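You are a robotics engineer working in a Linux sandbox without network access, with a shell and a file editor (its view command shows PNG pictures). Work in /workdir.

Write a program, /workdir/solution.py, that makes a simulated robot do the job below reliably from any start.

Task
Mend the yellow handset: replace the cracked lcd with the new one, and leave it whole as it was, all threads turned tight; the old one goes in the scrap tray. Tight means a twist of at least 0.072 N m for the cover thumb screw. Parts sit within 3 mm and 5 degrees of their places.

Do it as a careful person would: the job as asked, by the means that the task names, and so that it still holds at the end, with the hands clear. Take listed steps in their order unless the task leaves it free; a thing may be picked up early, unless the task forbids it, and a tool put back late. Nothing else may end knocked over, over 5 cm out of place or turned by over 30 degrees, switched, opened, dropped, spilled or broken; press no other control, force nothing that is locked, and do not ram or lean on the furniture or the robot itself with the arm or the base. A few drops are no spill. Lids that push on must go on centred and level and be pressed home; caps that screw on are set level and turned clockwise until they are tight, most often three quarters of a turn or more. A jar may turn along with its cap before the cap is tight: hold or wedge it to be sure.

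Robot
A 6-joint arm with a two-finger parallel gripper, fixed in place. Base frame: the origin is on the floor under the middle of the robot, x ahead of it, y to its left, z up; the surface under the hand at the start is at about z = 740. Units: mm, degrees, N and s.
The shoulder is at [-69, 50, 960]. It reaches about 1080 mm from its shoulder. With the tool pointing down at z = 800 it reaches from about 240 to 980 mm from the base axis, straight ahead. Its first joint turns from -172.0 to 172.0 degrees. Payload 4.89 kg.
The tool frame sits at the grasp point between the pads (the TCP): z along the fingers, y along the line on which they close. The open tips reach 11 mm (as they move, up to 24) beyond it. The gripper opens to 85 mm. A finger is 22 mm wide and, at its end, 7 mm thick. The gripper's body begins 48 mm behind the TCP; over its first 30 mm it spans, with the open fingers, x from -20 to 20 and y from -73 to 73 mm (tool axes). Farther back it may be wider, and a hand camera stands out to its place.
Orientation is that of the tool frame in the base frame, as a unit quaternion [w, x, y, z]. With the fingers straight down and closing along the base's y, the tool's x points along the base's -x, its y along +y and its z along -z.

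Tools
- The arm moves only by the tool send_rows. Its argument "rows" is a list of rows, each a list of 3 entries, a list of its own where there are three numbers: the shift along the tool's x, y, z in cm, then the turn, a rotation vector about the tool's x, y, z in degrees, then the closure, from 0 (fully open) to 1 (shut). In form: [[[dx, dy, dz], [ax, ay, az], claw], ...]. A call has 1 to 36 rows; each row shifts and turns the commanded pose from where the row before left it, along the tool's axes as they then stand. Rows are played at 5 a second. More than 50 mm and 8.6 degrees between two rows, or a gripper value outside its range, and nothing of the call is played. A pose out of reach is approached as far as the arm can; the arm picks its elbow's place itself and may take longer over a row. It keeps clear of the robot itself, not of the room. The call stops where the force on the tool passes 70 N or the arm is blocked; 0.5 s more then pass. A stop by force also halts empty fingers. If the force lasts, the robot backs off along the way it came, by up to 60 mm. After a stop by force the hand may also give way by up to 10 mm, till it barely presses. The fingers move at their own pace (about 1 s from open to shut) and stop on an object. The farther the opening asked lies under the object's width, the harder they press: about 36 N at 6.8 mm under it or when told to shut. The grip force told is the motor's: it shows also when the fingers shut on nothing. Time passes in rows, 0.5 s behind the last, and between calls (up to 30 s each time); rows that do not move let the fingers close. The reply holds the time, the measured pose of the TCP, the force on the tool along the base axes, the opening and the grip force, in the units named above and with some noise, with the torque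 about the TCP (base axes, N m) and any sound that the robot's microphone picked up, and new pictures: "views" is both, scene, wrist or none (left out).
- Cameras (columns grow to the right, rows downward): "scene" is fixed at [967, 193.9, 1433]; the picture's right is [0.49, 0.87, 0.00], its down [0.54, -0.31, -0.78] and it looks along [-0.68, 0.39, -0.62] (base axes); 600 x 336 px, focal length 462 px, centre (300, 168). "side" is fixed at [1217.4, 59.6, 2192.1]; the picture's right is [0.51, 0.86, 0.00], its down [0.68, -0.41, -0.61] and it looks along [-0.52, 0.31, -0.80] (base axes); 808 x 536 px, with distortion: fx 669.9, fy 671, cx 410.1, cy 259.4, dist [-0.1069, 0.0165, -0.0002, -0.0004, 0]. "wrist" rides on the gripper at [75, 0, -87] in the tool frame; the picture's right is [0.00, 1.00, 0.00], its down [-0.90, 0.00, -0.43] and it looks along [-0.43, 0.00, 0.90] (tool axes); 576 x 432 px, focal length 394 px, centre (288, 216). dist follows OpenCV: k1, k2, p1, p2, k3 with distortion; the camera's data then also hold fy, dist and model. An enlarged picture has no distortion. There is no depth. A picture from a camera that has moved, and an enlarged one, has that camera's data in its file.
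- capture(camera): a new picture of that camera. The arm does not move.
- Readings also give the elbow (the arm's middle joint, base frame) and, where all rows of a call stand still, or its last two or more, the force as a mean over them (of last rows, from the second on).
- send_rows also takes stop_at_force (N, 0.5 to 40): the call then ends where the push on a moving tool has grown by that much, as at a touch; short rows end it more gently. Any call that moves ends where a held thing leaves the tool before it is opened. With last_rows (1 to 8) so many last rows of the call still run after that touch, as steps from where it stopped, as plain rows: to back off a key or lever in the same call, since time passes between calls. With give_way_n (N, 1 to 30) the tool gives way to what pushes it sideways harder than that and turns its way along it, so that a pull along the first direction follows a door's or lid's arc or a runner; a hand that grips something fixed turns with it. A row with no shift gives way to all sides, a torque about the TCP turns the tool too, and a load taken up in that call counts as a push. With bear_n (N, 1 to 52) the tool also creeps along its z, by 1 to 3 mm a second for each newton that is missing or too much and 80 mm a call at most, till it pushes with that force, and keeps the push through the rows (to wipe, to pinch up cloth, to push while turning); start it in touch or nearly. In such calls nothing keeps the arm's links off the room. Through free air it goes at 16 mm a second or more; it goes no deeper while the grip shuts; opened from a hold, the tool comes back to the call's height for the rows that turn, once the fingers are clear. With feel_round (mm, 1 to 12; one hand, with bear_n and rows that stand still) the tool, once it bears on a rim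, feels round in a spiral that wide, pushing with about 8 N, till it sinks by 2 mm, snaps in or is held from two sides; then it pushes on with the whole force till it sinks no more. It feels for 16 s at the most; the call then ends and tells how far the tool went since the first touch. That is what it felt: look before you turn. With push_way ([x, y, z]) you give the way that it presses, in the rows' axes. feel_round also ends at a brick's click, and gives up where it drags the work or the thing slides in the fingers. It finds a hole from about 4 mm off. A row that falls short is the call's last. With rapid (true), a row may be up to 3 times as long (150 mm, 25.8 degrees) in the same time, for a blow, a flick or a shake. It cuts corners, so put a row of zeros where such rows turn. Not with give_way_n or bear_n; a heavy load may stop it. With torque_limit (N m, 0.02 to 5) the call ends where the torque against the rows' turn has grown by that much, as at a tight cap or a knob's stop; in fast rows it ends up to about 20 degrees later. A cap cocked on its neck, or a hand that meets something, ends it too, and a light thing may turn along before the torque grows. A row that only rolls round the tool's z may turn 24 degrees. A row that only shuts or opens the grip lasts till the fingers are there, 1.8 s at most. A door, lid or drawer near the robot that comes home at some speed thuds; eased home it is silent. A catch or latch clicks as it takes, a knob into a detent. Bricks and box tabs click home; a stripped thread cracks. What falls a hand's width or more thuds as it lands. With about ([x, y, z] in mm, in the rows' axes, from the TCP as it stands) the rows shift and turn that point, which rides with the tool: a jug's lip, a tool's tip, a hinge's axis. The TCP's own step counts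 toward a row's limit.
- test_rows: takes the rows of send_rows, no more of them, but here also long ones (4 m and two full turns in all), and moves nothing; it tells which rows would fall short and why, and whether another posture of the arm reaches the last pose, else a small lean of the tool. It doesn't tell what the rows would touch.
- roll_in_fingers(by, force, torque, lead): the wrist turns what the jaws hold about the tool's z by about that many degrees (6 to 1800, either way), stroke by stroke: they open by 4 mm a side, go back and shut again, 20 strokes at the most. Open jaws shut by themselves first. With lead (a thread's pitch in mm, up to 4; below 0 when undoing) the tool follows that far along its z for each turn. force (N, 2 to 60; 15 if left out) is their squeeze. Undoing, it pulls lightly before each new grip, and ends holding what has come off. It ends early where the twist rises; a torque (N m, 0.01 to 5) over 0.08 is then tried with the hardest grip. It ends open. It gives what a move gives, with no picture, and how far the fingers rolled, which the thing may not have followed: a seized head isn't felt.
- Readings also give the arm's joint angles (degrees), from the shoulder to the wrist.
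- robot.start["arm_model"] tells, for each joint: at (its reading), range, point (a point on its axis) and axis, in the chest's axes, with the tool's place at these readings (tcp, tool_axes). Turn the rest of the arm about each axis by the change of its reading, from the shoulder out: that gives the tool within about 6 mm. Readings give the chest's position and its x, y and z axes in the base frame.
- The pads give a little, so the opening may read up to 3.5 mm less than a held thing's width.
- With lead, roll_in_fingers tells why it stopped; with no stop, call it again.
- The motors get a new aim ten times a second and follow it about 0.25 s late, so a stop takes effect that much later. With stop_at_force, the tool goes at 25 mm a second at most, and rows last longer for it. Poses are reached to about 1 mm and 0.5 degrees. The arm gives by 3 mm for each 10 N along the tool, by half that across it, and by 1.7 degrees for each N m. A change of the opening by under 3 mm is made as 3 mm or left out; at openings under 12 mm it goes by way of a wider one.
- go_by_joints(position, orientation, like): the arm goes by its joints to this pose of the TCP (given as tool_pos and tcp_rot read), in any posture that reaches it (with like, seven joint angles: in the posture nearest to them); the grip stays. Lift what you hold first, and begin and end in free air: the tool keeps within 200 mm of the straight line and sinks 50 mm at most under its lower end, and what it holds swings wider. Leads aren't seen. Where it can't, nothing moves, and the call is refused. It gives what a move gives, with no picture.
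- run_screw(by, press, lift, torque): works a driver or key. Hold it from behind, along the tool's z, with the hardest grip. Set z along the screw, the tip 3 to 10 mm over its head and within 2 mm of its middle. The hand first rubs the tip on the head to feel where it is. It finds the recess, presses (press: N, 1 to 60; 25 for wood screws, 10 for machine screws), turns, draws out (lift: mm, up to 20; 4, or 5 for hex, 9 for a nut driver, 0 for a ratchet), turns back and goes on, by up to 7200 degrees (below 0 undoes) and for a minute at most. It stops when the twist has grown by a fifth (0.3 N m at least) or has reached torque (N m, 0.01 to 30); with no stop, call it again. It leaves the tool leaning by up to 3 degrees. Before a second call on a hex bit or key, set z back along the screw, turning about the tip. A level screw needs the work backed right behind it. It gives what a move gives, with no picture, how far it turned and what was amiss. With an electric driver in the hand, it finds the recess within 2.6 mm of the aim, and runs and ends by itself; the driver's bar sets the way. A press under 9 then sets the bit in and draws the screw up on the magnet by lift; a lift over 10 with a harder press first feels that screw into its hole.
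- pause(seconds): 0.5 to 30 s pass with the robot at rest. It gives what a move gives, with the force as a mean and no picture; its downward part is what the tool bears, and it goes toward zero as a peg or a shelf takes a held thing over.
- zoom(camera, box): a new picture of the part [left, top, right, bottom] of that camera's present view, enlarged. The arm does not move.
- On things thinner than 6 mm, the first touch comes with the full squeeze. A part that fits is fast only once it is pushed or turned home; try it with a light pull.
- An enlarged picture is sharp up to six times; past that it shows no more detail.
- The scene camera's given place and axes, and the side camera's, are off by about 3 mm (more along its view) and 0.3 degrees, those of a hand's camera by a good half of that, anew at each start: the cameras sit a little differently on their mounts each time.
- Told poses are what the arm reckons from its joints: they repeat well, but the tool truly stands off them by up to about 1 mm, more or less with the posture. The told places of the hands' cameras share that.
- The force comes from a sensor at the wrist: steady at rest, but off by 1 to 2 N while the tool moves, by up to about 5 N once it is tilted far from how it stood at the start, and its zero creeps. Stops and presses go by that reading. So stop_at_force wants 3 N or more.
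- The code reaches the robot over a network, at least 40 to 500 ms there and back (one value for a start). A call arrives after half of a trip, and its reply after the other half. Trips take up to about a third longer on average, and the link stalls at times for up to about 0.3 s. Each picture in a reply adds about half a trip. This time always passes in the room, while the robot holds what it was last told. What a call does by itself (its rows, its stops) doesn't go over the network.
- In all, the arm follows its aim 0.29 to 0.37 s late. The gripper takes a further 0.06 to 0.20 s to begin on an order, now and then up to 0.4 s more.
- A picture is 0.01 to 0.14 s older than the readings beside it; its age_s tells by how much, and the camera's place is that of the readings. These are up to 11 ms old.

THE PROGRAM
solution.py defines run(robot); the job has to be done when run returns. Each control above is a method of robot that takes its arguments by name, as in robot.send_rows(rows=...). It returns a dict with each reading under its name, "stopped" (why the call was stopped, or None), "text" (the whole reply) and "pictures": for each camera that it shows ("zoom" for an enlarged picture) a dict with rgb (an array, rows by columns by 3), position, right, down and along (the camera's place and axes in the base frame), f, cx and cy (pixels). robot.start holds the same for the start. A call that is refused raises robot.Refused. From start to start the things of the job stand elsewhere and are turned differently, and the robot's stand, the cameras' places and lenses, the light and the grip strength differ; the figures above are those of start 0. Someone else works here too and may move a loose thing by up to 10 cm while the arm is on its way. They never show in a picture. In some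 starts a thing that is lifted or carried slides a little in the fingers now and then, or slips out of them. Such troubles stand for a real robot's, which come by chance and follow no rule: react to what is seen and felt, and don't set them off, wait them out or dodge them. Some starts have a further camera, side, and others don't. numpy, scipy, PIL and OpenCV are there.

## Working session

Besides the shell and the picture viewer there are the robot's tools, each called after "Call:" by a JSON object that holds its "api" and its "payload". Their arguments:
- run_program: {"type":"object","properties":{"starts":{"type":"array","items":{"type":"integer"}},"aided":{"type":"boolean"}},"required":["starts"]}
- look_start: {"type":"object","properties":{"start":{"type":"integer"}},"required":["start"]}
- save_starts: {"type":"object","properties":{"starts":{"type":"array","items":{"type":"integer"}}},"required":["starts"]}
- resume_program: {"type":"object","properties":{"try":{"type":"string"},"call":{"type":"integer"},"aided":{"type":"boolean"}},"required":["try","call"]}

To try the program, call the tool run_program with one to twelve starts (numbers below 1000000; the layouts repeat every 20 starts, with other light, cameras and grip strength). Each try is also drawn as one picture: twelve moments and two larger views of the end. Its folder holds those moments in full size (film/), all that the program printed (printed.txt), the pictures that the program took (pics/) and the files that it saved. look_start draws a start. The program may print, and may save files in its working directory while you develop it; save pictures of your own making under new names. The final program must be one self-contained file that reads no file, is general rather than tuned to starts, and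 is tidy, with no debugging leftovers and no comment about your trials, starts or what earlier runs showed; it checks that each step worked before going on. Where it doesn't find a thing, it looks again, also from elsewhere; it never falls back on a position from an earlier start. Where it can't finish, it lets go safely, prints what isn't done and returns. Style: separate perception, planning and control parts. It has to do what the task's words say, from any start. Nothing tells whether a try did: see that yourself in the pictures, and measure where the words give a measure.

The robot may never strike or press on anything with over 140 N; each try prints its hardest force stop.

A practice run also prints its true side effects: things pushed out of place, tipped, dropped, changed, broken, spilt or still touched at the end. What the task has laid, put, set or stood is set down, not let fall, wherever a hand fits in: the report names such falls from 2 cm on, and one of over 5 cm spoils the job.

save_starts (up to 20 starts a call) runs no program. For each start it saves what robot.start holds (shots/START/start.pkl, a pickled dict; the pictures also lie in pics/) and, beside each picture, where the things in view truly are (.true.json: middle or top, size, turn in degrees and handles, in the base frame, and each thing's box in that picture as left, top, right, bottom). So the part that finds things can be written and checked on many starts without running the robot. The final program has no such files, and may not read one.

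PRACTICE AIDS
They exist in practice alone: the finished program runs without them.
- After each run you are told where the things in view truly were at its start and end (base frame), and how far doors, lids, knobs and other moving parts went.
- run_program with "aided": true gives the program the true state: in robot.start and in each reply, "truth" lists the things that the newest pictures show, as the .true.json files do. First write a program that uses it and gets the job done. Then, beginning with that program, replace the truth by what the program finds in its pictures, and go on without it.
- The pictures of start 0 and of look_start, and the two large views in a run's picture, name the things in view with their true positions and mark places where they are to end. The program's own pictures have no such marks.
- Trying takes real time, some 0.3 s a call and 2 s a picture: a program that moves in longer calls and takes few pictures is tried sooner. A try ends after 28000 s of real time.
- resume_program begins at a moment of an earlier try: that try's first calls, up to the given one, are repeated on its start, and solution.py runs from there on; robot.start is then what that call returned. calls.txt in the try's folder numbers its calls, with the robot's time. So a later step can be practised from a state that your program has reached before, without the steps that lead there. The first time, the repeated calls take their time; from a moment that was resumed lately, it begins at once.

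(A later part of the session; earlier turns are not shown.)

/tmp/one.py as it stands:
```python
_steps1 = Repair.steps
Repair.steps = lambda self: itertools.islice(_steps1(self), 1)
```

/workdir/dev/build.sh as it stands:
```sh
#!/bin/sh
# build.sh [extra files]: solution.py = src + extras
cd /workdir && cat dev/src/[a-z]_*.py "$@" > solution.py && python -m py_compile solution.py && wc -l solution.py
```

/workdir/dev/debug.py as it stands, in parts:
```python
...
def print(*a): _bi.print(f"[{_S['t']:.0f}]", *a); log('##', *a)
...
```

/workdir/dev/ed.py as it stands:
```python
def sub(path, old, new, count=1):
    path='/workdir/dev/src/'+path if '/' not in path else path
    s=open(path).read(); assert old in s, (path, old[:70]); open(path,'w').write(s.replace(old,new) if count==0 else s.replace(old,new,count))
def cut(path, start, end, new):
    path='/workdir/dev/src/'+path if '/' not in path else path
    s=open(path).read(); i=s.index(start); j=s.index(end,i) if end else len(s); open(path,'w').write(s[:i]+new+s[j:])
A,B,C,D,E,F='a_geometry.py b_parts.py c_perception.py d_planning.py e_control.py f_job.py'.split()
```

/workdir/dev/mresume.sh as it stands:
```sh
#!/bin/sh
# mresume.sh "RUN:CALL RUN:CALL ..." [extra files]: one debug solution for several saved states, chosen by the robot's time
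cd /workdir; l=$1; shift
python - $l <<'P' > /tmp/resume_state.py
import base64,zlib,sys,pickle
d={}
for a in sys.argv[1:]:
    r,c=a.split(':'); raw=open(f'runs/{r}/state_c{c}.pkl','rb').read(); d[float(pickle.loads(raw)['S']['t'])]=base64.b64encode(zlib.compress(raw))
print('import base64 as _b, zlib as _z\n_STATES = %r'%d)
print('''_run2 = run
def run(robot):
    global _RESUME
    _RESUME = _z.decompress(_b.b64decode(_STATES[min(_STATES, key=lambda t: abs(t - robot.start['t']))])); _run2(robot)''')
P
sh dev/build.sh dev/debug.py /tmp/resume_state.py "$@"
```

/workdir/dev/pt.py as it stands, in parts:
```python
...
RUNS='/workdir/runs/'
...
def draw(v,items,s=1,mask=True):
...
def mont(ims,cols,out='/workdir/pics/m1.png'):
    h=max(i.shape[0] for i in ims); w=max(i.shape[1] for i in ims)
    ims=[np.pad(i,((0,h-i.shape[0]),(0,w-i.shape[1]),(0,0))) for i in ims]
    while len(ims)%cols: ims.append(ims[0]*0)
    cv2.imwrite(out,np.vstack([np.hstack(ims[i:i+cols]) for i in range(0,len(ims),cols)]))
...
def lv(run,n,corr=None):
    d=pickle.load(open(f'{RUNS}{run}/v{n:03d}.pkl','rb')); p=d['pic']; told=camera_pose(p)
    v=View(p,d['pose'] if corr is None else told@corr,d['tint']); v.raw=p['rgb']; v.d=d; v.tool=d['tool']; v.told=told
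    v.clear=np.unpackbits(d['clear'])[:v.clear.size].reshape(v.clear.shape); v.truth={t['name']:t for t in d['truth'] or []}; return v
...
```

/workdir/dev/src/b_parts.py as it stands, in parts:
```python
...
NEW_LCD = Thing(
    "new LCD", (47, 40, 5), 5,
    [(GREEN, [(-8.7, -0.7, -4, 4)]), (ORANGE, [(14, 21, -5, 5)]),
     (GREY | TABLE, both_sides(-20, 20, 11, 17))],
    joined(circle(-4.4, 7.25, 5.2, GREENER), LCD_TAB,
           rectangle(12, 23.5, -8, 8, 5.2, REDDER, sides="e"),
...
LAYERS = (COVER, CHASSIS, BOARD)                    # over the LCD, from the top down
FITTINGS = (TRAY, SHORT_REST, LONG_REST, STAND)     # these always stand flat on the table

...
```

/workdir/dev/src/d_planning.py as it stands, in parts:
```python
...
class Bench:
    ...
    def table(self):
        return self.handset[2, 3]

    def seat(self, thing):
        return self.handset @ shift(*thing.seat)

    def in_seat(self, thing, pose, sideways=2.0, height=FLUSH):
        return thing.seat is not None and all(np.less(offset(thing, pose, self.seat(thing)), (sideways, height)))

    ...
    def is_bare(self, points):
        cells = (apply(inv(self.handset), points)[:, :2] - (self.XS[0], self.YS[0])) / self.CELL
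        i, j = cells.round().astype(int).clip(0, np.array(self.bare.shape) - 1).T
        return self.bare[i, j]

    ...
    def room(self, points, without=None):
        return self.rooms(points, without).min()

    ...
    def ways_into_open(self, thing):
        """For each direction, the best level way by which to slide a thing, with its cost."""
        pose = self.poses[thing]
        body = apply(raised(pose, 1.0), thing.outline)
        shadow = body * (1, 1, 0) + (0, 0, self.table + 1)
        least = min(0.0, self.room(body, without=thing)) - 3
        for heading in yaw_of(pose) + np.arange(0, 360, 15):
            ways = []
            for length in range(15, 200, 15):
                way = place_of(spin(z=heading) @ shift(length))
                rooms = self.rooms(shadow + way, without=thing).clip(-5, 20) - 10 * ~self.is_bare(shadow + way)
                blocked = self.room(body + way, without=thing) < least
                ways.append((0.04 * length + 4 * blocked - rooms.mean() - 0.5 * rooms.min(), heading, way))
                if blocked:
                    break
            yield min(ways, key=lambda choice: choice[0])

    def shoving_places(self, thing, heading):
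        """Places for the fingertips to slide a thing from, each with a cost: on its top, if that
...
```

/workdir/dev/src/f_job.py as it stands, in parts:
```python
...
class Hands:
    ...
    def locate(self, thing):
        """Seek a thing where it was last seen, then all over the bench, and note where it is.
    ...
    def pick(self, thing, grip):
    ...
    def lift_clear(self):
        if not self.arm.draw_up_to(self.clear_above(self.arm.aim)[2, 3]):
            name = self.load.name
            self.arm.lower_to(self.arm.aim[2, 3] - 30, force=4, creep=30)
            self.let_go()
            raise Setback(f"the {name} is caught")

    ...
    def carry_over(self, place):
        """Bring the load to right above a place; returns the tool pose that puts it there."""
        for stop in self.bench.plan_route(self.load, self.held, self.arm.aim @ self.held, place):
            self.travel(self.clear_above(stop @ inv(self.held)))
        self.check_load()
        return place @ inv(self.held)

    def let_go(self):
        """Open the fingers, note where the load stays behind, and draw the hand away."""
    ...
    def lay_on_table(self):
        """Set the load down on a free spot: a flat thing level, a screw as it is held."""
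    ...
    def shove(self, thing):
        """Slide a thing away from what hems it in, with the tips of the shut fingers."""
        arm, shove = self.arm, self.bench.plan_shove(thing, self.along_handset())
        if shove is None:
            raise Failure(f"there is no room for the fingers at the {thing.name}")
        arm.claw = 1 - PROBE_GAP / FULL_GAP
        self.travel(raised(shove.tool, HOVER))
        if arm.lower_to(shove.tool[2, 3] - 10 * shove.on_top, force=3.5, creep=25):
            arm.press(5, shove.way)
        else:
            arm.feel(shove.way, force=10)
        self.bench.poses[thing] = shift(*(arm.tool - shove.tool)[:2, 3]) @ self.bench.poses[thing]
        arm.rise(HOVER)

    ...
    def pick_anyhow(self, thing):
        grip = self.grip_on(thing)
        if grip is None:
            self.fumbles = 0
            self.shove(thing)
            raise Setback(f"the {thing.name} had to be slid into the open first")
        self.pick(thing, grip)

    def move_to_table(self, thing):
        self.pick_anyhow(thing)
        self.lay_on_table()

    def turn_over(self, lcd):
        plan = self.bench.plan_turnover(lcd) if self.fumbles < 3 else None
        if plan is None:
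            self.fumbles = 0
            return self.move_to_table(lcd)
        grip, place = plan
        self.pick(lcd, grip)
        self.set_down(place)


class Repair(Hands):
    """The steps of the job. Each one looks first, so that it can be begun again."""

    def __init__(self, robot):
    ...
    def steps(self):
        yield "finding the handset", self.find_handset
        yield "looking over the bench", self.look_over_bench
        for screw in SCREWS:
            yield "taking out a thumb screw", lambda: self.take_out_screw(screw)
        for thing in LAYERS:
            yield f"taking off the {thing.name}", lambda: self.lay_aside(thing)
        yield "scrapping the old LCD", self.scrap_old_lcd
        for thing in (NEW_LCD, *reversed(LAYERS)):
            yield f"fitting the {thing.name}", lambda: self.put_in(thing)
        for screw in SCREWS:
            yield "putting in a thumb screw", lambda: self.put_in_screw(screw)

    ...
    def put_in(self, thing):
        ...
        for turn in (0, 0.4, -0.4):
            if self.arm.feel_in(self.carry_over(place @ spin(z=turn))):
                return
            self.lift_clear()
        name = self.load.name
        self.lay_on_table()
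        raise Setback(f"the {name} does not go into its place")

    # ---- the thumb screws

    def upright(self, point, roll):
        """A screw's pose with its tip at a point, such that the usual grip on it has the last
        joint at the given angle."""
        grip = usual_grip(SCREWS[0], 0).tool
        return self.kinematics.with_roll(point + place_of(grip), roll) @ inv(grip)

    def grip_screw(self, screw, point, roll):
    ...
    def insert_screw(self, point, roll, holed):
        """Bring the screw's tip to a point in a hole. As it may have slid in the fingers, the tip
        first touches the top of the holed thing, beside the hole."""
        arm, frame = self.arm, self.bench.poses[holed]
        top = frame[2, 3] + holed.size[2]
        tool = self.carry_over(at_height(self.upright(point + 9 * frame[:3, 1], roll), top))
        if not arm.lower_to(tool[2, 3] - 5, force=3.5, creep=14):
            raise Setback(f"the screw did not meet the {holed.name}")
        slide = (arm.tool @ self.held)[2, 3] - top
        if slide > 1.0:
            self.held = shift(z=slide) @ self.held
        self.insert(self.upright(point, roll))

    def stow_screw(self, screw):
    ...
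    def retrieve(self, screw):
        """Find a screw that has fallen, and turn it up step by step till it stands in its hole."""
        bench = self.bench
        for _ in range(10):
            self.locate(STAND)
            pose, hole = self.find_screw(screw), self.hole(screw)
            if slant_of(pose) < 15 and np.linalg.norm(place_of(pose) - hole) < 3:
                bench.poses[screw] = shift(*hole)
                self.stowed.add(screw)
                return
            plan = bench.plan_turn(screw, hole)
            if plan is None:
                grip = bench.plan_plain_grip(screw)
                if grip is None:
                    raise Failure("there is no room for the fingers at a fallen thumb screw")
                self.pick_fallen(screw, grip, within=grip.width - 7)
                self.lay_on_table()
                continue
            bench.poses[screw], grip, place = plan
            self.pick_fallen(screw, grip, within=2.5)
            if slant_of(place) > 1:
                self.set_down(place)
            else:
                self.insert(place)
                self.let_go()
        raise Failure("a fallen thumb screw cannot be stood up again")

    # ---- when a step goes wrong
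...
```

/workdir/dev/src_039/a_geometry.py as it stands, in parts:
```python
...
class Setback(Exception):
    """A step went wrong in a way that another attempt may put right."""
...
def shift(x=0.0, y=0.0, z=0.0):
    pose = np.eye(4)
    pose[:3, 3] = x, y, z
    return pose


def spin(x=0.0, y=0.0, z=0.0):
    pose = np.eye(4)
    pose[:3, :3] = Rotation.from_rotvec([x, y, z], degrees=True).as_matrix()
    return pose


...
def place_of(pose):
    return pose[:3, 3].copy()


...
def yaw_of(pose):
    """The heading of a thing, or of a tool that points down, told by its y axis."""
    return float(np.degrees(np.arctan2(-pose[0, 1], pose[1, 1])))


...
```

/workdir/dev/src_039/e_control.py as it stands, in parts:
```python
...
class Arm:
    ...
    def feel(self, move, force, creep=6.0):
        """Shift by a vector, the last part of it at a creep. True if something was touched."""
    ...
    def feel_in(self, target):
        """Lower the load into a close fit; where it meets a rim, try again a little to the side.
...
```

```bash
cd /workdir; grep -v 'fit ' runs/044_start102/log.txt | cut -c1-220 | grep -v view | grep -A8 'plan_shove\|< locate' | grep -v '^--' | head -70; python - <<'E'
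exec(open('/workdir/dev/pt.py').read())
fs=sorted(glob.glob(RUNS+'044_start102/v*.pkl')); ns=[int(f[-7:-4]) for f in fs]; print(ns)
mont([draw(lv('044_start102',n),[],mask=False) for n in ns[:12:2]],3)
E
```

```text
[ 640.4 c260] < locate main board [343.06 511.36 749.91] y-15.85 t27.4,0.1 truth [343.0, 510.0, 752.0] y-16.0 t27
[ 640.4 c260] > plan_grip main board [343.06 511.36 749.91] y-15.85 t27.4,0.1 0.0124835643499707 False
[ 640.4 c260] > shove main board
[ 640.4 c260] > plan_shove main board 0.0124835643499707
[ 640.4 c260] < plan_shove ('[332.27 554.17 765.6 ] y-75.85 t-0.0,-0.0', array([  3.67, -14.55,   0.  ]), False)
[ 655.7 c261] p=[332.2 554.3 795.4] e=[-0.1  0.1 -0.2] 0.2     send_rows10  j6=126.9 F=[0.4, -0.2, 0.9] Tz=0.02 gap=8.4 ff=0.2 
[ 662.0 c262] p=[332.2 554.2 765.3] e=[-0.1  0.1 -0.3] 0.4     send_rows28 {'stop_at_force': 3.5} j6=126.8 F=[0.7, 0.5, -0.1] Tz=0.01 gap=8.4 ff=0.0 
[ 664.6 c263] p=[335.3 540.3 765.7] e=[-0.7  0.7  0.1] 0.4     send_rows9 {'stop_at_force': 10} j6=125.6 F=[-2.6, 2.0, 0.7] Tz=0.01 gap=8.0 ff=0.2 
[ 665.8 c264] p=[335.7 540.1 795. ] e=[-0.2  0.5 -0.6] 0.4     send_rows2  j6=125.7 F=[0.5, -0.2, -0.2] Tz=-0.01 gap=8.4 ff=0.0 
[ 665.8 c264] ## While taking off the main board: the main board had to be slid into the open first.
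[ 665.8 c264] === STATE c264 step 6
[ 665.8 c264] > make_safe
[ 665.8 c264] > let_go
[ 677.6 c270] < locate main board [340.75 501.26 743.81] y-7.54 t12.9,0.0 truth [341.0, 501.0, 747.0] y-7.0 t13
[ 677.6 c270] > plan_grip main board [340.75 501.26 743.81] y-7.54 t12.9,0.0 0.0124835643499707 False
[ 677.6 c270] > shove main board
[ 677.6 c270] > plan_shove main board 0.0124835643499707
[ 677.6 c270] < plan_shove ('[340.63 500.37 772.29] y7.46 t0.0,-0.0', array([-193.35,  -25.33,    0.  ]), True)
[ 690.5 c271] p=[340.2 500.3 802.3] e=[-0.4 -0.1  0. ] 0.3     send_rows5  j6=39.3 F=[0.2, -0.1, 0.3] Tz=0.01 gap=8.4 ff=0.1 
[ 695.1 c272] p=[340.5 500.4 775.3] e=[-0.1  0.  13. ] 0.2     send_rows30 {'stop_at_force': 3.5} j6=39.4 F=[0.8, -0.3, 1.1] Tz=0.0 gap=8.0 ff=0.1 stopped in row 19: the force on the tool changed by as much as was asked;
[ 703.1 c273] p=[289.  493.8 768.9] e=[-0.3  0.1 -6.4] 0.2     send_rows36 {'bear_n': 5} j6=43.1 F=[0.8, 0.3, 0.1] Tz=0.0 gap=8.4 ff=0.0 
[ 711.0 c274] p=[219.9 485.1 766.7] e=[ 1.6  0.7 -8.6] 0.1     send_rows36 {'bear_n': 5} j6=48.9 F=[4.0, -0.2, 4.5] Tz=-0.06 gap=8.0 ff=0.0 
[ 719.0 c275] p=[147.7 474.9 764.2] e=[  0.4  -0.2 -11.1] 0.3     send_rows36 {'bear_n': 5} j6=55.6 F=[4.1, 1.3, 4.9] Tz=0.02 gap=8.0 ff=0.0 
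[ 720.2 c276] p=[147.  474.4 792.3] e=[-0.7 -0.5 -1.9] -0.1     send_rows2  j6=55.6 F=[0.5, 0.2, -0.7] Tz=-0.01 gap=8.4 ff=0.1 
[ 721.3 c277] p=[147.7 475.8 794.6] e=[0.  0.9 0.4] -0.1     send_rows1  j6=55.6 F=[0.3, -0.1, -0.5] Tz=-0.01 gap=8.4 ff=0.1 
[ 721.3 c277] ## While taking off the main board: the main board had to be slid into the open first.
[ 739.9 c289] < locate main board [322.63 499.01 743.27] y-8.71 t11.1,0.2 truth [322.0, 499.0, 746.0] y-9.0 t11
[ 739.9 c289] > plan_grip main board [322.63 499.01 743.27] y-8.71 t11.1,0.2 0.0124835643499707 False
[ 739.9 c289] > shove main board
[ 739.9 c289] > plan_shove main board 0.0124835643499707
[ 739.9 c289] < plan_shove ('[322.52 498.25 771.77] y36.29 t0.0,-0.0', array([-72.54, -53.27,   0.  ]), True)
[ 750.8 c290] p=[322.7 498.4 802.2] e=[0.2 0.2 0.4] -0.2     send_rows8  j6=12.4 F=[0.8, 0.0, 0.2] Tz=0.0 gap=8.0 ff=0.0 
[ 755.5 c291] p=[322.7 498.6 774.4] e=[ 0.2  0.4 12.6] -0.3     send_rows30 {'stop_at_force': 3.5} j6=12.5 F=[0.9, 0.2, 0.7] Tz=0.0 gap=8.0 ff=0.1 stopped in row 20: the force on the tool changed by as much as was asked;
[ 763.6 c292] p=[282.7 469.1 768.1] e=[ 1.2  1.  -6.3] -0.3     send_rows36 {'bear_n': 5} j6=13.7 F=[2.2, 1.0, 5.0] Tz=0.01 gap=8.0 ff=0.1 
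[ 768.3 c293] p=[250.  445.3 767.9] e=[ 0.   0.4 -6.5] -0.3     send_rows20 {'bear_n': 5} j6=14.9 F=[1.7, 0.7, 6.5] Tz=0.0 gap=8.0 ff=0.0 
[ 769.5 c294] p=[250.4 444.9 796.7] e=[ 0.4 -0.4 -1.2] -0.0     send_rows2  j6=14.8 F=[0.3, -0.2, -0.7] Tz=0.0 gap=8.0 ff=0.0 
[ 769.5 c294] ## While taking off the main board: the main board had to be slid into the open first.
[ 769.5 c294] === STATE c294 step 6
[ 769.5 c294] > make_safe
[ 785.8 c305] < locate main board [273.28 462.47 739.52] y-9.56 t0.0,0.0 truth [273.0, 463.0, 742.0] y-10.0 t0
[ 785.8 c305] > plan_grip main board [273.28 462.47 739.52] y-9.56 t0.0,0.0 0.0124835643499707 False
[ 785.8 c305] < plan_grip Grip([ 8.    0.   21.87] y-0.00 t0.0,-0.0 w46 o57) truth [273.0, 463.0, 742.0] y-10.0 t0
[ 785.8 c305] > pick main board Grip([ 8.    0.   21.87] y-0.00 t0.0,-0.0 w46 o57)
[ 808.0 c306] p=[280.7 461.2 791.5] e=[-0.5  0.1  0.1] -0.1     send_rows4  j6=58.8 F=[0.7, 0.5, 0.4] Tz=-0.01 gap=57.2 ff=0.0 
[ 808.0 c306] > confirm main board
[ 809.0 c307] < confirm [273.13 462.46 739.51] y-9.70 t0.0,0.0 truth [273.0, 463.0, 742.0] y-10.0 t0
[ 810.5 c308] p=[280.9 460.8 775.4] e=[-0.1 -0.3  0. ] 0.1     send_rows3  j6=58.7 F=[0.7, 0.1, -0.4] Tz=-0.02 gap=57.2 ff=0.1 
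[ 813.1 c309] p=[280.9 460.7 761.9] e=[-0.1 -0.4  0.6] 0.0     send_rows9 {'stop_at_force': 4} j6=58.7 F=[0.8, -0.3, 0.3] Tz=0.0 gap=57.2 ff=0.1 
[63, 64, 65, 66, 67, 68, 69, 70, 71, 72, 73, 74, 75, 76, 77, 78]
```

View /workdir/pics/m1.png

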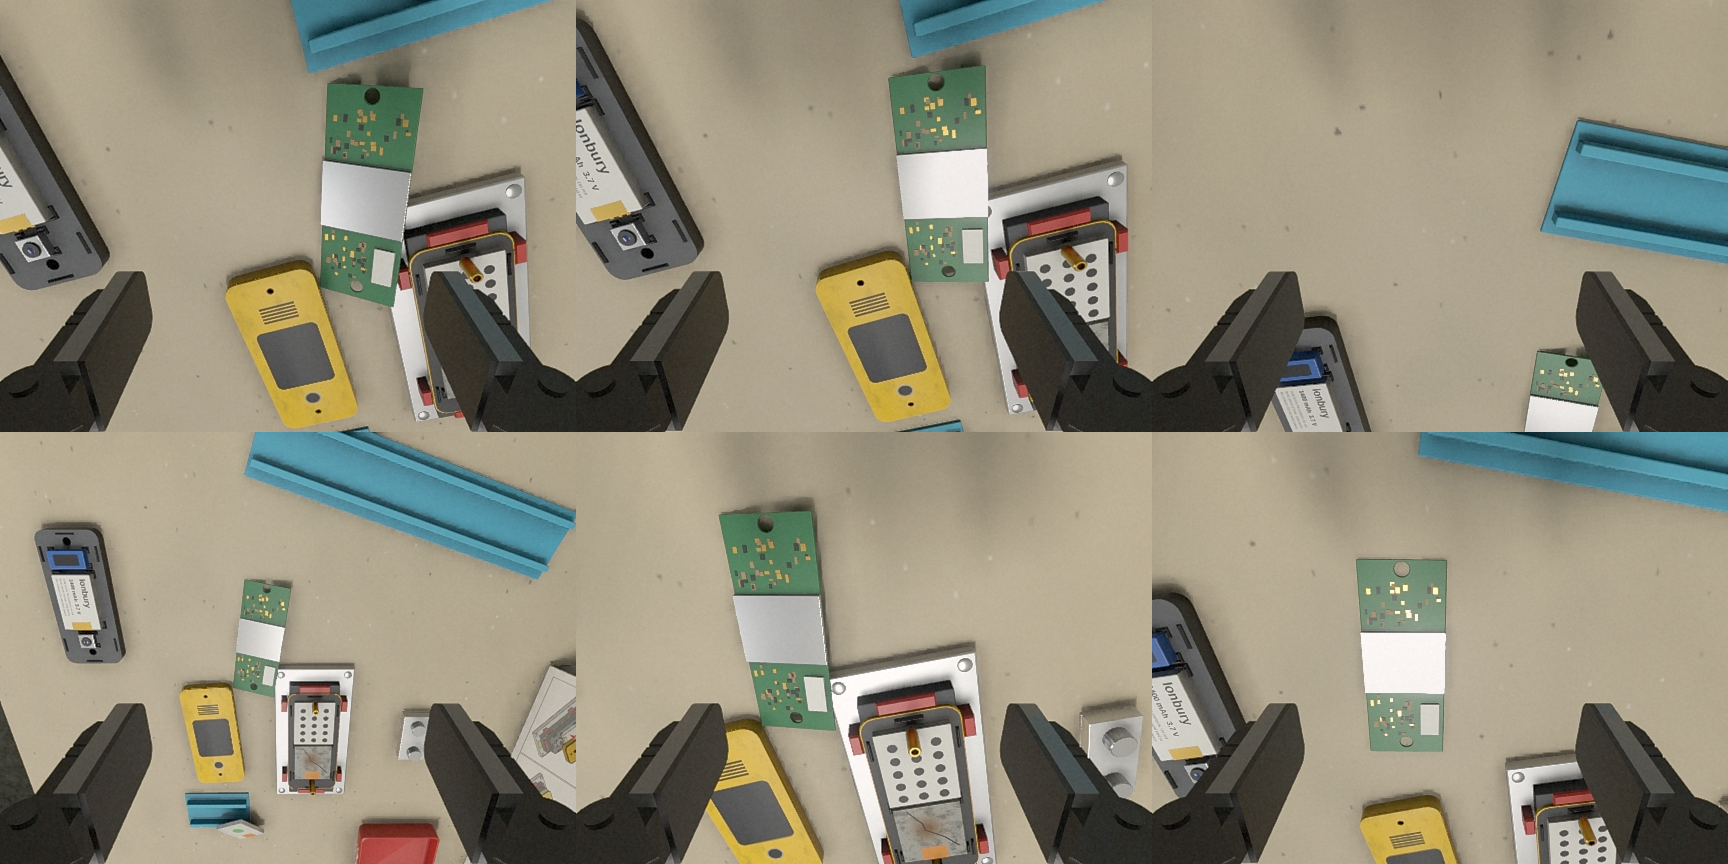

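```bash
cd /workdir; python - <<'E'
exec(open('/workdir/dev/ed.py').read())
cut(D,"        least = min(0.0, self.room(body, without=thing)) - 3\n","            yield min(ways","""        least = min(0.0, self.room(body, without=thing)) - 3
        overhang = self.rooms(shadow, without=thing) > 0
        for heading in yaw_of(pose) + np.arange(0, 360, 15):
            ways = []
            for length in range(15, 106, 15):
                way = place_of(spin(z=heading) @ shift(length))
                rooms = self.rooms(shadow + way, without=thing)
                blocked = self.room(body + way, without=thing) < least or np.any(rooms[overhang] < -2)
                rooms = rooms.clip(-5, 20) - 10 * ~self.is_bare(shadow + way)
                ways.append((0.04 * length + 4 * blocked - rooms.mean() - 0.5 * rooms.min(), heading, way))
                if blocked:
                    break
""")
E
sed -n '/def ways_into_open/,/def shoving_places/p' dev/src/d_planning.py; cat /tmp/sh.py | head -30
```

```text
    def ways_into_open(self, thing):
        """For each direction, the best level way by which to slide a thing, with its cost."""
        pose = self.poses[thing]
        body = apply(raised(pose, 1.0), thing.outline)
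        shadow = body * (1, 1, 0) + (0, 0, self.table + 1)
        least = min(0.0, self.room(body, without=thing)) - 3
        overhang = self.rooms(shadow, without=thing) > 0
        for heading in yaw_of(pose) + np.arange(0, 360, 15):
            ways = []
            for length in range(15, 106, 15):
                way = place_of(spin(z=heading) @ shift(length))
                rooms = self.rooms(shadow + way, without=thing)
                blocked = self.room(body + way, without=thing) < least or np.any(rooms[overhang] < -2)
                rooms = rooms.clip(-5, 20) - 10 * ~self.is_bare(shadow + way)
                ways.append((0.04 * length + 4 * blocked - rooms.mean() - 0.5 * rooms.min(), heading, way))
                if blocked:
                    break
            yield min(ways, key=lambda choice: choice[0])

    def shoving_places(self, thing, heading):
exec(open('/workdir/dev/pt.py').read())
import re
L=open(RUNS+'032_start16/log.txt').read()
trips={int(re.findall(r'v(\d+)',m)[0]):[int(x) for x in re.findall(r'v(\d+)',m)] for m in re.findall(r'FITSCREW \[([^\]]*)\]',L)}
ims=[]
for k in (86,121,191,180,60):
    for n in trips[k]:
        v=lv('032_start16',n); im=v.raw[:,:,::-1]; h,w=im.shape[:2]; im=im[h//6:-h//6,w//6:-w//6]
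        ims.append(cv2.resize((255*(im/255.)**0.7).astype('u1'),(260,260),interpolation=cv2.INTER_AREA))
print(v.raw.shape)
mont([ims[3*j+i] for i in range(3) for j in range(5)],5)
```

```bash
cd /workdir; sh dev/mresume.sh "040_start104:300 040_start102:254 039_start101:239 039_start103:252 039_start104:580 039_start111:235 040_start111:319 040_start105:320" /tmp/one.py
```

```text
2223 solution.py
```

Call:
{"api": "resume_program", "payload": {"try": "040_start102", "call": 254, "aided": true}}

```text
start 102: the program ran to its end; ended at 829 s after 67 calls; force stops 0; side effects: none; picture: runs/046_start102/film.png
truly, at the start (base frame, mm): new lcd middle [582.0, 467.0, 754.0], turned 37.0 degrees; handset chassis middle [440.0, 555.0, 768.0], turned 0.0 degrees; handset back cover middle [440.0, 555.0, 778.0], turned 0.0 degrees; handset front cover middle [440.0, 555.0, 770.0], turned 0.0 degrees; cover thumb screw middle [384.0, 555.0, 784.0], turned 0.0 degrees; cover thumb screw middle [493.0, 555.0, 784.0], turned 0.0 degrees; scrap top [640.0, 670.0, 744.0], turned 0.0 degrees; parts rest middle [561.0, 439.0, 746.0], turned 0.0 degrees
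truly, at the end (base frame, mm): new lcd middle [582.0, 467.0, 754.0], turned 37.0 degrees; handset main board middle [275.0, 439.0, 742.0], turned 0.0 degrees; handset chassis middle [277.0, 331.0, 747.0], turned 0.0 degrees; handset battery middle [276.0, 331.0, 755.0], turned 0.0 degrees; handset back cover middle [441.0, 437.0, 745.0], turned 9.0 degrees; handset front cover middle [440.0, 555.0, 770.0], turned 0.0 degrees; loudspeaker middle [236.0, 331.0, 756.0], turned 0.0 degrees; handset camera middle [316.0, 331.0, 756.0], turned 0.0 degrees; cover thumb screw middle [423.0, 670.0, 753.0], turned 128.0 degrees; cover thumb screw middle [457.0, 670.0, 753.0], turned 135.0 degrees; cracked lcd middle [462.0, 555.0, 764.0], turned 0.0 degrees; scrap top [640.0, 670.0, 744.0], turned 0.0 degrees; parts rest middle [240.0, 645.0, 746.0], turned 0.0 degrees; screw stand middle [440.0, 670.0, 746.0], turned 0.0 degrees; parts rest middle [561.0, 439.0, 746.0], turned 0.0 degrees
[664] While taking off the main board: the main board had to be slid into the open first.
[700] While taking off the main board: the main board had to be slid into the open first.
[734] While taking off the main board: the main board had to be slid into the open first.
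[767] While taking off the main board: the main board had to be slid into the open first.
[824] The handset is mended.
```

Call:
{"api": "resume_program", "payload": {"try": "039_start101", "call": 239, "aided": true}}

```text
start 101: the program ran to its end; ended at 677 s after 37 calls; force stops 0; side effects: none; picture: runs/047_start101/film.png
truly, at the start (base frame, mm): new lcd middle [761.0, 580.0, 742.0], turned 8.0 degrees; handset chassis middle [440.0, 555.0, 768.0], turned 0.0 degrees; handset back cover middle [440.0, 555.0, 778.0], turned 0.0 degrees; handset front cover middle [440.0, 555.0, 770.0], turned 0.0 degrees; cover thumb screw middle [384.0, 555.0, 784.0], turned 0.0 degrees; cover thumb screw middle [493.0, 555.0, 784.0], turned 0.0 degrees; scrap top [640.0, 670.0, 744.0], turned 0.0 degrees; parts rest middle [630.0, 540.0, 746.0], turned 0.0 degrees
truly, at the end (base frame, mm): new lcd middle [761.0, 580.0, 742.0], turned 8.0 degrees; handset chassis middle [440.0, 555.0, 768.0], turned 0.0 degrees; handset battery middle [439.0, 555.0, 777.0], turned 0.0 degrees; handset back cover middle [439.0, 446.0, 745.0], turned 0.0 degrees; handset front cover middle [440.0, 555.0, 770.0], turned 0.0 degrees; loudspeaker middle [399.0, 555.0, 777.0], turned 0.0 degrees; handset camera middle [479.0, 555.0, 777.0], turned 0.0 degrees; cover thumb screw middle [423.0, 669.0, 753.0], turned 128.0 degrees; cover thumb screw middle [457.0, 670.0, 753.0], turned 104.0 degrees; scrap top [640.0, 670.0, 744.0], turned 0.0 degrees; parts rest middle [630.0, 540.0, 746.0], turned 0.0 degrees; screw stand middle [440.0, 670.0, 746.0], turned 0.0 degrees; parts rest middle [240.0, 645.0, 746.0], turned 0.0 degrees; scrap tray middle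 [640.0, 670.0, 752.0], turned 0.0 degrees
[602] While taking off the back cover: the back cover had to be slid into the open first.
[672] The handset is mended.
```

Call:
{"api": "resume_program", "payload": {"try": "039_start111", "call": 235, "aided": true}}

```text
start 111: the program ran to its end; ended at 681 s after 47 calls; force stops 0; side effects: none; picture: runs/048_start111/film.png
truly, at the start (base frame, mm): new lcd middle [708.0, 477.0, 752.0], turned 166.0 degrees; handset chassis middle [490.0, 505.0, 768.0], turned 0.0 degrees; handset back cover middle [490.0, 505.0, 778.0], turned 0.0 degrees; handset front cover middle [490.0, 505.0, 770.0], turned 0.0 degrees; cover thumb screw middle [434.0, 505.0, 784.0], turned 0.0 degrees; cover thumb screw middle [543.0, 505.0, 784.0], turned 0.0 degrees; scrap top [690.0, 620.0, 744.0], turned 0.0 degrees; parts rest middle [290.0, 595.0, 746.0], turned 0.0 degrees
truly, at the end (base frame, mm): new lcd middle [708.0, 477.0, 752.0], turned 166.0 degrees; handset chassis middle [490.0, 505.0, 768.0], turned 0.0 degrees; handset battery middle [489.0, 505.0, 777.0], turned 1.0 degrees; handset back cover middle [490.0, 397.0, 745.0], turned 0.0 degrees; handset front cover middle [490.0, 505.0, 770.0], turned 0.0 degrees; loudspeaker middle [449.0, 505.0, 777.0], turned 0.0 degrees; handset camera middle [529.0, 505.0, 777.0], turned 0.0 degrees; cover thumb screw middle [473.0, 620.0, 753.0], turned 102.0 degrees; cover thumb screw middle [507.0, 620.0, 753.0], turned 133.0 degrees; scrap top [690.0, 620.0, 744.0], turned 0.0 degrees; parts rest middle [690.0, 437.0, 746.0], turned -21.0 degrees; screw stand middle [490.0, 620.0, 746.0], turned 0.0 degrees; parts rest middle [290.0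, 595.0, 746.0], turned 0.0 degrees; scrap tray middle [690.0, 620.0, 752.0], turned 0.0 degrees
[557] While taking off the back cover: the back cover had to be slid into the open first.
[608] While taking off the back cover: the back cover had to be slid into the open first.
[676] The handset is mended.
```

Call:
{"api": "resume_program", "payload": {"try": "039_start104", "call": 580, "aided": true}}

```text
start 104: the program ran to its end; ended at 3143 s after 1002 calls; force stops 0; side effects: none; picture: runs/049_start104/film.png
truly, at the start (base frame, mm): new lcd middle [419.0, 397.0, 742.0], turned -50.0 degrees; handset chassis middle [340.0, 505.0, 768.0], turned 0.0 degrees; handset back cover middle [340.0, 505.0, 778.0], turned 0.0 degrees; handset front cover middle [340.0, 505.0, 770.0], turned 0.0 degrees; cover thumb screw middle [284.0, 505.0, 784.0], turned 0.0 degrees; cover thumb screw middle [393.0, 505.0, 784.0], turned 0.0 degrees; scrap top [540.0, 620.0, 744.0], turned 0.0 degrees; screw stand middle [340.0, 620.0, 746.0], turned 0.0 degrees; parts rest middle [140.0, 595.0, 746.0], turned 0.0 degrees; parts rest middle [530.0, 490.0, 746.0], turned 0.0 degrees; scrap tray middle [540.0, 620.0, 752.0], turned 0.0 degrees; leaflet middle [356.0, 862.0, 873.0], turned -1.0 degrees
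truly, at the end (base frame, mm): new lcd middle [363.0, 505.0, 764.0], turned 0.0 degrees; handset main board middle [341.0, 505.0, 768.0], turned -1.0 degrees; handset chassis middle [342.0, 525.0, 771.0], turned 0.0 degrees; handset battery middle [354.0, 578.0, 744.0], turned -8.0 degrees; handset back cover middle [238.0, 487.0, 770.0], turned 32.0 degrees; handset front cover middle [340.0, 505.0, 770.0], turned 0.0 degrees; loudspeaker middle [301.0, 530.0, 780.0], turned -72.0 degrees; handset camera middle [381.0, 529.0, 777.0], turned 0.0 degrees; cover thumb screw middle [324.0, 620.0, 753.0], turned 127.0 degrees; cover thumb screw middle [358.0, 620.0, 753.0], turned 133.0 degrees; cracked lcd middle [530.0, 608.0, 746.0], turned 24.0 degrees; scrap top [540.0, 620.0, 744.0], turned 0.0 degrees; screw stand middle [340.0, 620.0, 746.0], turned -1.0 degrees; parts rest middle [530.0, 490.0, 746.0], turned 0.0 degrees; parts rest middle [135.0, 595.0, 746.0], turned -1.0 degrees; scrap tray middle [540.0, 620.0, 752.0], turned 0.0 degrees
[1376] While fitting the back cover: the back cover had to be slid into the open first.
[1426] While fitting the back cover: the back cover had to be slid into the open first.
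[1484] While fitting the back cover: the back cover had to be slid into the open first.
[1606] While fitting the back cover: the back cover had to be slid into the open first.
[1684] While fitting the back cover: the back cover had to be laid flat first.
[1946] While fitting the back cover: the back cover does not go into its place.
[1983] While fitting the back cover: it slipped out of the fingers.
[2245] While fitting the back cover: the back cover does not go into its place.
[2279] While fitting the back cover: it slipped out of the fingers.
[2534] While fitting the back cover: the back cover does not go into its place.
[2798] While fitting the back cover: the back cover does not go into its place.
[2835] While fitting the back cover: it slipped out of the fingers.
[3101] While fitting the back cover: the back cover does not go into its place.
[3138] While fitting the back cover: it slipped out of the fingers.
[3138] Not done, from fitting the back cover on: it went wrong again and again.
```

```bash
cd /workdir; grep -v 'fit ' runs/049_start104/log.txt | cut -c1-220 | grep -v view | grep -A5 '< plan_shove\|< locate' | grep -v '^--\|> ' | head -44; python - <<'E'
exec(open('/workdir/dev/pt.py').read())
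fs=sorted(glob.glob(RUNS+'049_start104/v*.pkl')); ns=[int(f[-7:-4]) for f in fs]; print(ns[:20])
mont([draw(lv('049_start104',n),[],mask=False)[::2,::2] for n in ns[:24:2]],4)
E
```

```text
[1345.8 c587] < locate back cover [347.42 465.64 759.34] y4.04 t41.3,0.4 truth [348.0, 462.0, 762.0] y4.0 t41
[1345.8 c587] < plan_shove ('[432.78 465.39 771.6 ] y34.04 t0.0,-0.0', array([-74.58, -50.38,   0.  ]), False)
[1366.6 c588] p=[432.7 464.8 802.2] e=[-0.1 -0.6  0.6] -0.2     send_rows6  j6=4.4 F=[0.6, -0.1, 0.1] Tz=0.0 gap=7.6 ff=0.0 
[1373.0 c589] p=[432.6 465.  772.1] e=[-0.2 -0.4  0.5] -0.2     send_rows28 {'stop_at_force': 3.5} j6=4.5 F=[0.4, 0.0, 0.7] Tz=0.0 gap=7.6 ff=0.2 
[1375.1 c590] p=[421.  456.5 772.2] e=[62.8 41.5  0.6] -0.4     send_rows28 {'stop_at_force': 10} j6=4.7 F=[0.7, -0.3, -0.8] Tz=0.0 gap=7.2 ff=0.1 stopped in row 7: the force on the tool changed by as much as was asked; 
[1376.3 c591] p=[420.8 456.4 801.3] e=[ 0.2 -0.7 -0.3] -0.3     send_rows2  j6=4.7 F=[0.5, 0.3, -0.6] Tz=-0.01 gap=7.6 ff=0.0 
[1376.3 c591] ## While fitting the back cover: the back cover had to be slid into the open first.
[1392.4 c601] < locate back cover [339.25 480.29 768.77] y-19.88 t40.2,13.3 truth [339.0, 477.0, 772.0] y-11.0 t42
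[1392.4 c601] < plan_shove ('[418.68 451.8  771.6 ] y10.12 t0.0,-0.0', array([-88.6 , -15.81,   0.  ]), False)
[1416.2 c602] p=[418.7 451.6 802.1] e=[ 0.  -0.2  0.5] -0.1     send_rows5  j6=27.9 F=[0.3, -0.2, -0.4] Tz=0.0 gap=7.2 ff=0.1 
[1422.6 c603] p=[418.6 451.8 772. ] e=[-0.  -0.   0.4] -0.2     send_rows28 {'stop_at_force': 3.5} j6=28.1 F=[0.1, -0.1, 0.1] Tz=0.01 gap=7.2 ff=0.1 
[1424.3 c604] p=[412.7 449.6 772.3] e=[82.6 13.6  0.7] -0.4     send_rows29 {'stop_at_force': 10} j6=28.4 F=[3.3, -0.7, -0.5] Tz=-0.03 gap=7.2 ff=0.1 stopped in row 5: the force on the tool changed by as much as was aske
[1425.6 c605] p=[412.3 449.8 801.1] e=[-0.2 -0.9 -0.5] -0.3     send_rows2  j6=28.4 F=[4.3, -0.5, -2.5] Tz=-0.03 gap=7.2 ff=0.0 
[1425.6 c605] ## While fitting the back cover: the back cover had to be slid into the open first.
[1440.8 c615] < locate back cover [321.1  464.17 761.66] y-8.16 t47.9,0.4 truth [321.0, 460.0, 764.0] y-8.0 t48
[1440.8 c615] < plan_shove ('[237.09 467.48 771.6 ] y-23.16 t0.0,-0.0', array([ 96.54, -41.3 ,   0.  ]), False)
[1473.8 c616] p=[236.5 467.7 802.3] e=[-0.6  0.2  0.7] 0.1     send_rows5  j6=76.9 F=[0.2, 0.1, -0.2] Tz=0.01 gap=7.6 ff=0.0 
[1480.2 c617] p=[236.6 467.8 772.1] e=[-0.5  0.3  0.5] 0.1     send_rows28 {'stop_at_force': 3.5} j6=76.8 F=[-0.1, 0.1, -0.6] Tz=0.01 gap=7.6 ff=0.0 
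[1482.9 c618] p=[261.7 456.5 772.6] e=[-72.   30.3   1. ] 0.2     send_rows31 {'stop_at_force': 10} j6=73.6 F=[-1.5, -1.2, 0.2] Tz=0.0 gap=7.6 ff=0.1 stopped in row 10: the force on the tool changed by as much as was ask
[1484.2 c619] p=[261.8 456.1 802.1] e=[-0.1 -0.8  0.5] 0.1     send_rows2  j6=73.6 F=[0.7, -0.1, -1.1] Tz=-0.01 gap=7.6 ff=0.0 
[1484.2 c619] ## While fitting the back cover: the back cover had to be slid into the open first.
[1558.6 c639] < locate back cover [342.33 466.86 763.28] y0.56 t53.5,-0.0 truth [343.0, 463.0, 766.0] y1.0 t53
[1558.6 c639] < plan_shove ('[427.57 461.46 771.6 ] y30.56 t-0.0,-0.0', array([-77.49, -45.77,   0.  ]), False)
[1591.8 c640] p=[428.  460.7 802.1] e=[ 0.4 -0.8  0.5] -0.2     send_rows6  j6=7.7 F=[0.8, -0.3, -0.5] Tz=0.0 gap=7.9 ff=0.1 
[1598.2 c641] p=[427.9 461.1 772. ] e=[ 0.3 -0.3  0.4] -0.2     send_rows28 {'stop_at_force': 3.5} j6=7.8 F=[0.7, -0.3, -0.7] Tz=-0.01 gap=7.9 ff=0.1 
[1604.7 c642] p=[350.1 416.  771.8] e=[-0.   0.3  0.2] -0.2     send_rows28 {'stop_at_force': 10} j6=9.3 F=[1.2, 0.5, -0.5] Tz=-0.01 gap=7.9 ff=0.1 
[1605.9 c643] p=[350.1 415.1 802. ] e=[-0.  -0.6  0.5] -0.2     send_rows2  j6=9.2 F=[0.0, 0.1, -1.0] Tz=-0.04 gap=7.9 ff=0.1 
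[1605.9 c643] ## While fitting the back cover: the back cover had to be slid into the open first.
[1620.9 c653] < locate back cover [274.54 453.02 750.31] y-12.23 t22.7,-0.3 truth [274.0, 451.0, 756.0] y-12.0 t23
[1620.9 c653] < plan_grip Grip([-26.     0.    24.52] y-0.00 t0.0,-0.0 w56 o67) truth [274.0, 451.0, 756.0] y-12.0 t23
[1644.8 c654] p=[244.7 437.9 801.3] e=[ 0.3 -0.2  0.8] -0.1     send_rows6  j6=58.8 F=[0.0, 0.7, -0.3] Tz=0.05 gap=67.1 ff=0.1 
[1692.5 c676] < locate back cover [339.83 395.73 739.55] y-0.19 t-0.0,-0.0 truth [340.0, 396.0, 745.0] y0.0 t0
[1692.5 c676] < plan_grip Grip([ 0.    0.   22.02] y-0.00 t0.0,-0.0 w56 o67) truth [340.0, 396.0, 745.0] y0.0 t0
[1696.1 c677] p=[339.8 395.1 791.5] e=[-0.  -0.6 -0.1] -0.4     send_rows4  j6=39.1 F=[0.5, 0.2, 0.0] Tz=0.01 gap=67.1 ff=0.0 
[1955.2 c849] < locate back cover [339.98 396.5  739.55] y-0.32 t0.0,-0.0 truth [340.0, 397.0, 745.0] y0.0 t0
[1955.2 c849] < plan_grip Grip([ 0.    0.   22.02] y-0.00 t0.0,-0.0 w56 o67) truth [340.0, 397.0, 745.0] y0.0 t0
[1958.8 c850] p=[339.9 396.4 791.7] e=[-0.1 -0.1  0.1] -0.3     send_rows4  j6=39.4 F=[1.1, 0.6, 0.1] Tz=0.01 gap=67.1 ff=0.1 
[2002.5 c871] < locate back cover [226.95 504.66 765.37] y9.67 t-0.2,-19.6 truth [225.0, 505.0, 770.0] y10.0 t20
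[2002.5 c871] < plan_grip Grip([ 0.    0.   22.02] y-0.00 t0.0,-0.0 w56 o67) truth [225.0, 505.0, 770.0] y10.0 t20
[2009.7 c872] p=[209.4 501.8 814.9] e=[-0.3 -0.1  0.5] 0.0     send_rows5  j6=54.8 F=[1.0, 0.4, -0.5] Tz=0.01 gap=67.1 ff=0.1 
[2254.0 c1034] < locate back cover [341.09 396.81 739.55] y-0.15 t-0.0,-0.0 truth [341.0, 397.0, 745.0] y0.0 t0
[2254.0 c1034] < plan_grip Grip([ 0.    0.   22.02] y-0.00 t0.0,-0.0 w56 o67) truth [341.0, 397.0, 745.0] y0.0 t0
[2257.6 c1035] p=[341.7 396.5 791.3] e=[ 0.6 -0.3 -0.3] 0.0     send_rows4  j6=38.7 F=[0.2, 0.8, -1.2] Tz=0.01 gap=67.1 ff=0.0 
[2293.7 c1053] < locate back cover [199.54 399.63 739.55] y0.01 t0.0,-0.0 truth [199.0, 400.0, 745.0] y0.0 t0
[147, 148, 149, 150, 151, 152, 153, 154, 155, 156, 157, 158, 159, 160, 161, 162, 163, 164, 165, 166]
```

View /workdir/pics/m1.png

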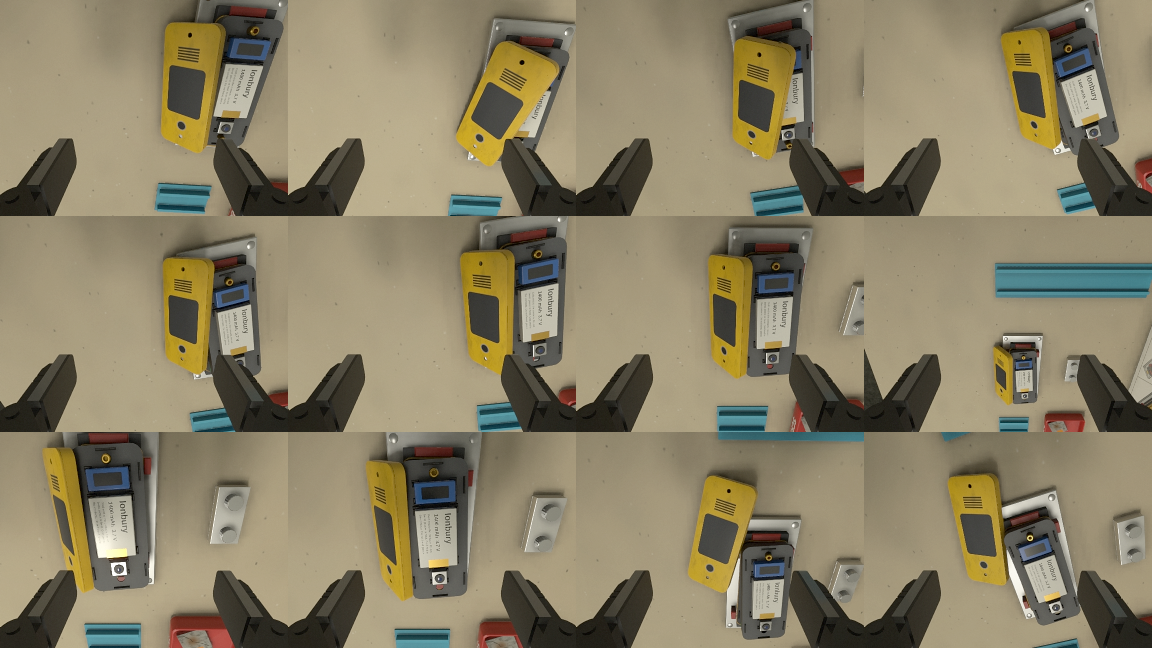

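```bash
cd /workdir; python - <<'E'
exec(open('/workdir/dev/ed.py').read())
sub(F,"arm.feel(shove.way, force=10)","arm.feel(shove.way, force=5)")
cut(F,"        self.pick(thing, grip)\n        self.insert(self.bench.seat(thing))","    # ---- the thumb screws","""        self.pick(thing, grip)
        if not self.insert(self.bench.seat(thing)):
            if thing is not STACK[0]:
                self.put_in(STACK[STACK.index(thing) - 1])
            raise Setback(f"the {thing.name} did not go into its seat")
        self.let_go()
        if self.locate(thing) is not thing or not self.bench.in_seat(thing, self.bench.poses[thing]):
            raise Setback(f"the {thing.name} is not down in its seat")

    def insert(self, place):
        \"\"\"Feel the load into a place that it fits closely. If it won't go, it is laid on the table.\"\"\"
        for turn in (0, 0.4, -0.4):
            if self.arm.feel_in(self.carry_over(place @ spin(z=turn))):
                return True
            self.lift_clear()
        self.lay_on_table()
        return False

""")
sub(F,"""        self.insert(self.upright(point, roll))
""","""        if not self.insert(self.upright(point, roll)):
            raise Setback(f"the screw did not go into the {holed.name}")
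""")
sub(F,"""            else:
                self.insert(place)
                self.let_go()
""","""            elif self.insert(place):
                self.let_go()
""")
sub(F,"for thing in (NEW_LCD, *reversed(LAYERS)):","for thing in STACK:")
sub(B,"FITTINGS = (","STACK = (NEW_LCD, *reversed(LAYERS))                # what goes into the handset, from the bottom up\nFITTINGS = (")
E
sh dev/build.sh dev/debug.py; cp -r dev/src dev/src_050
```

```text
2218 solution.py
```

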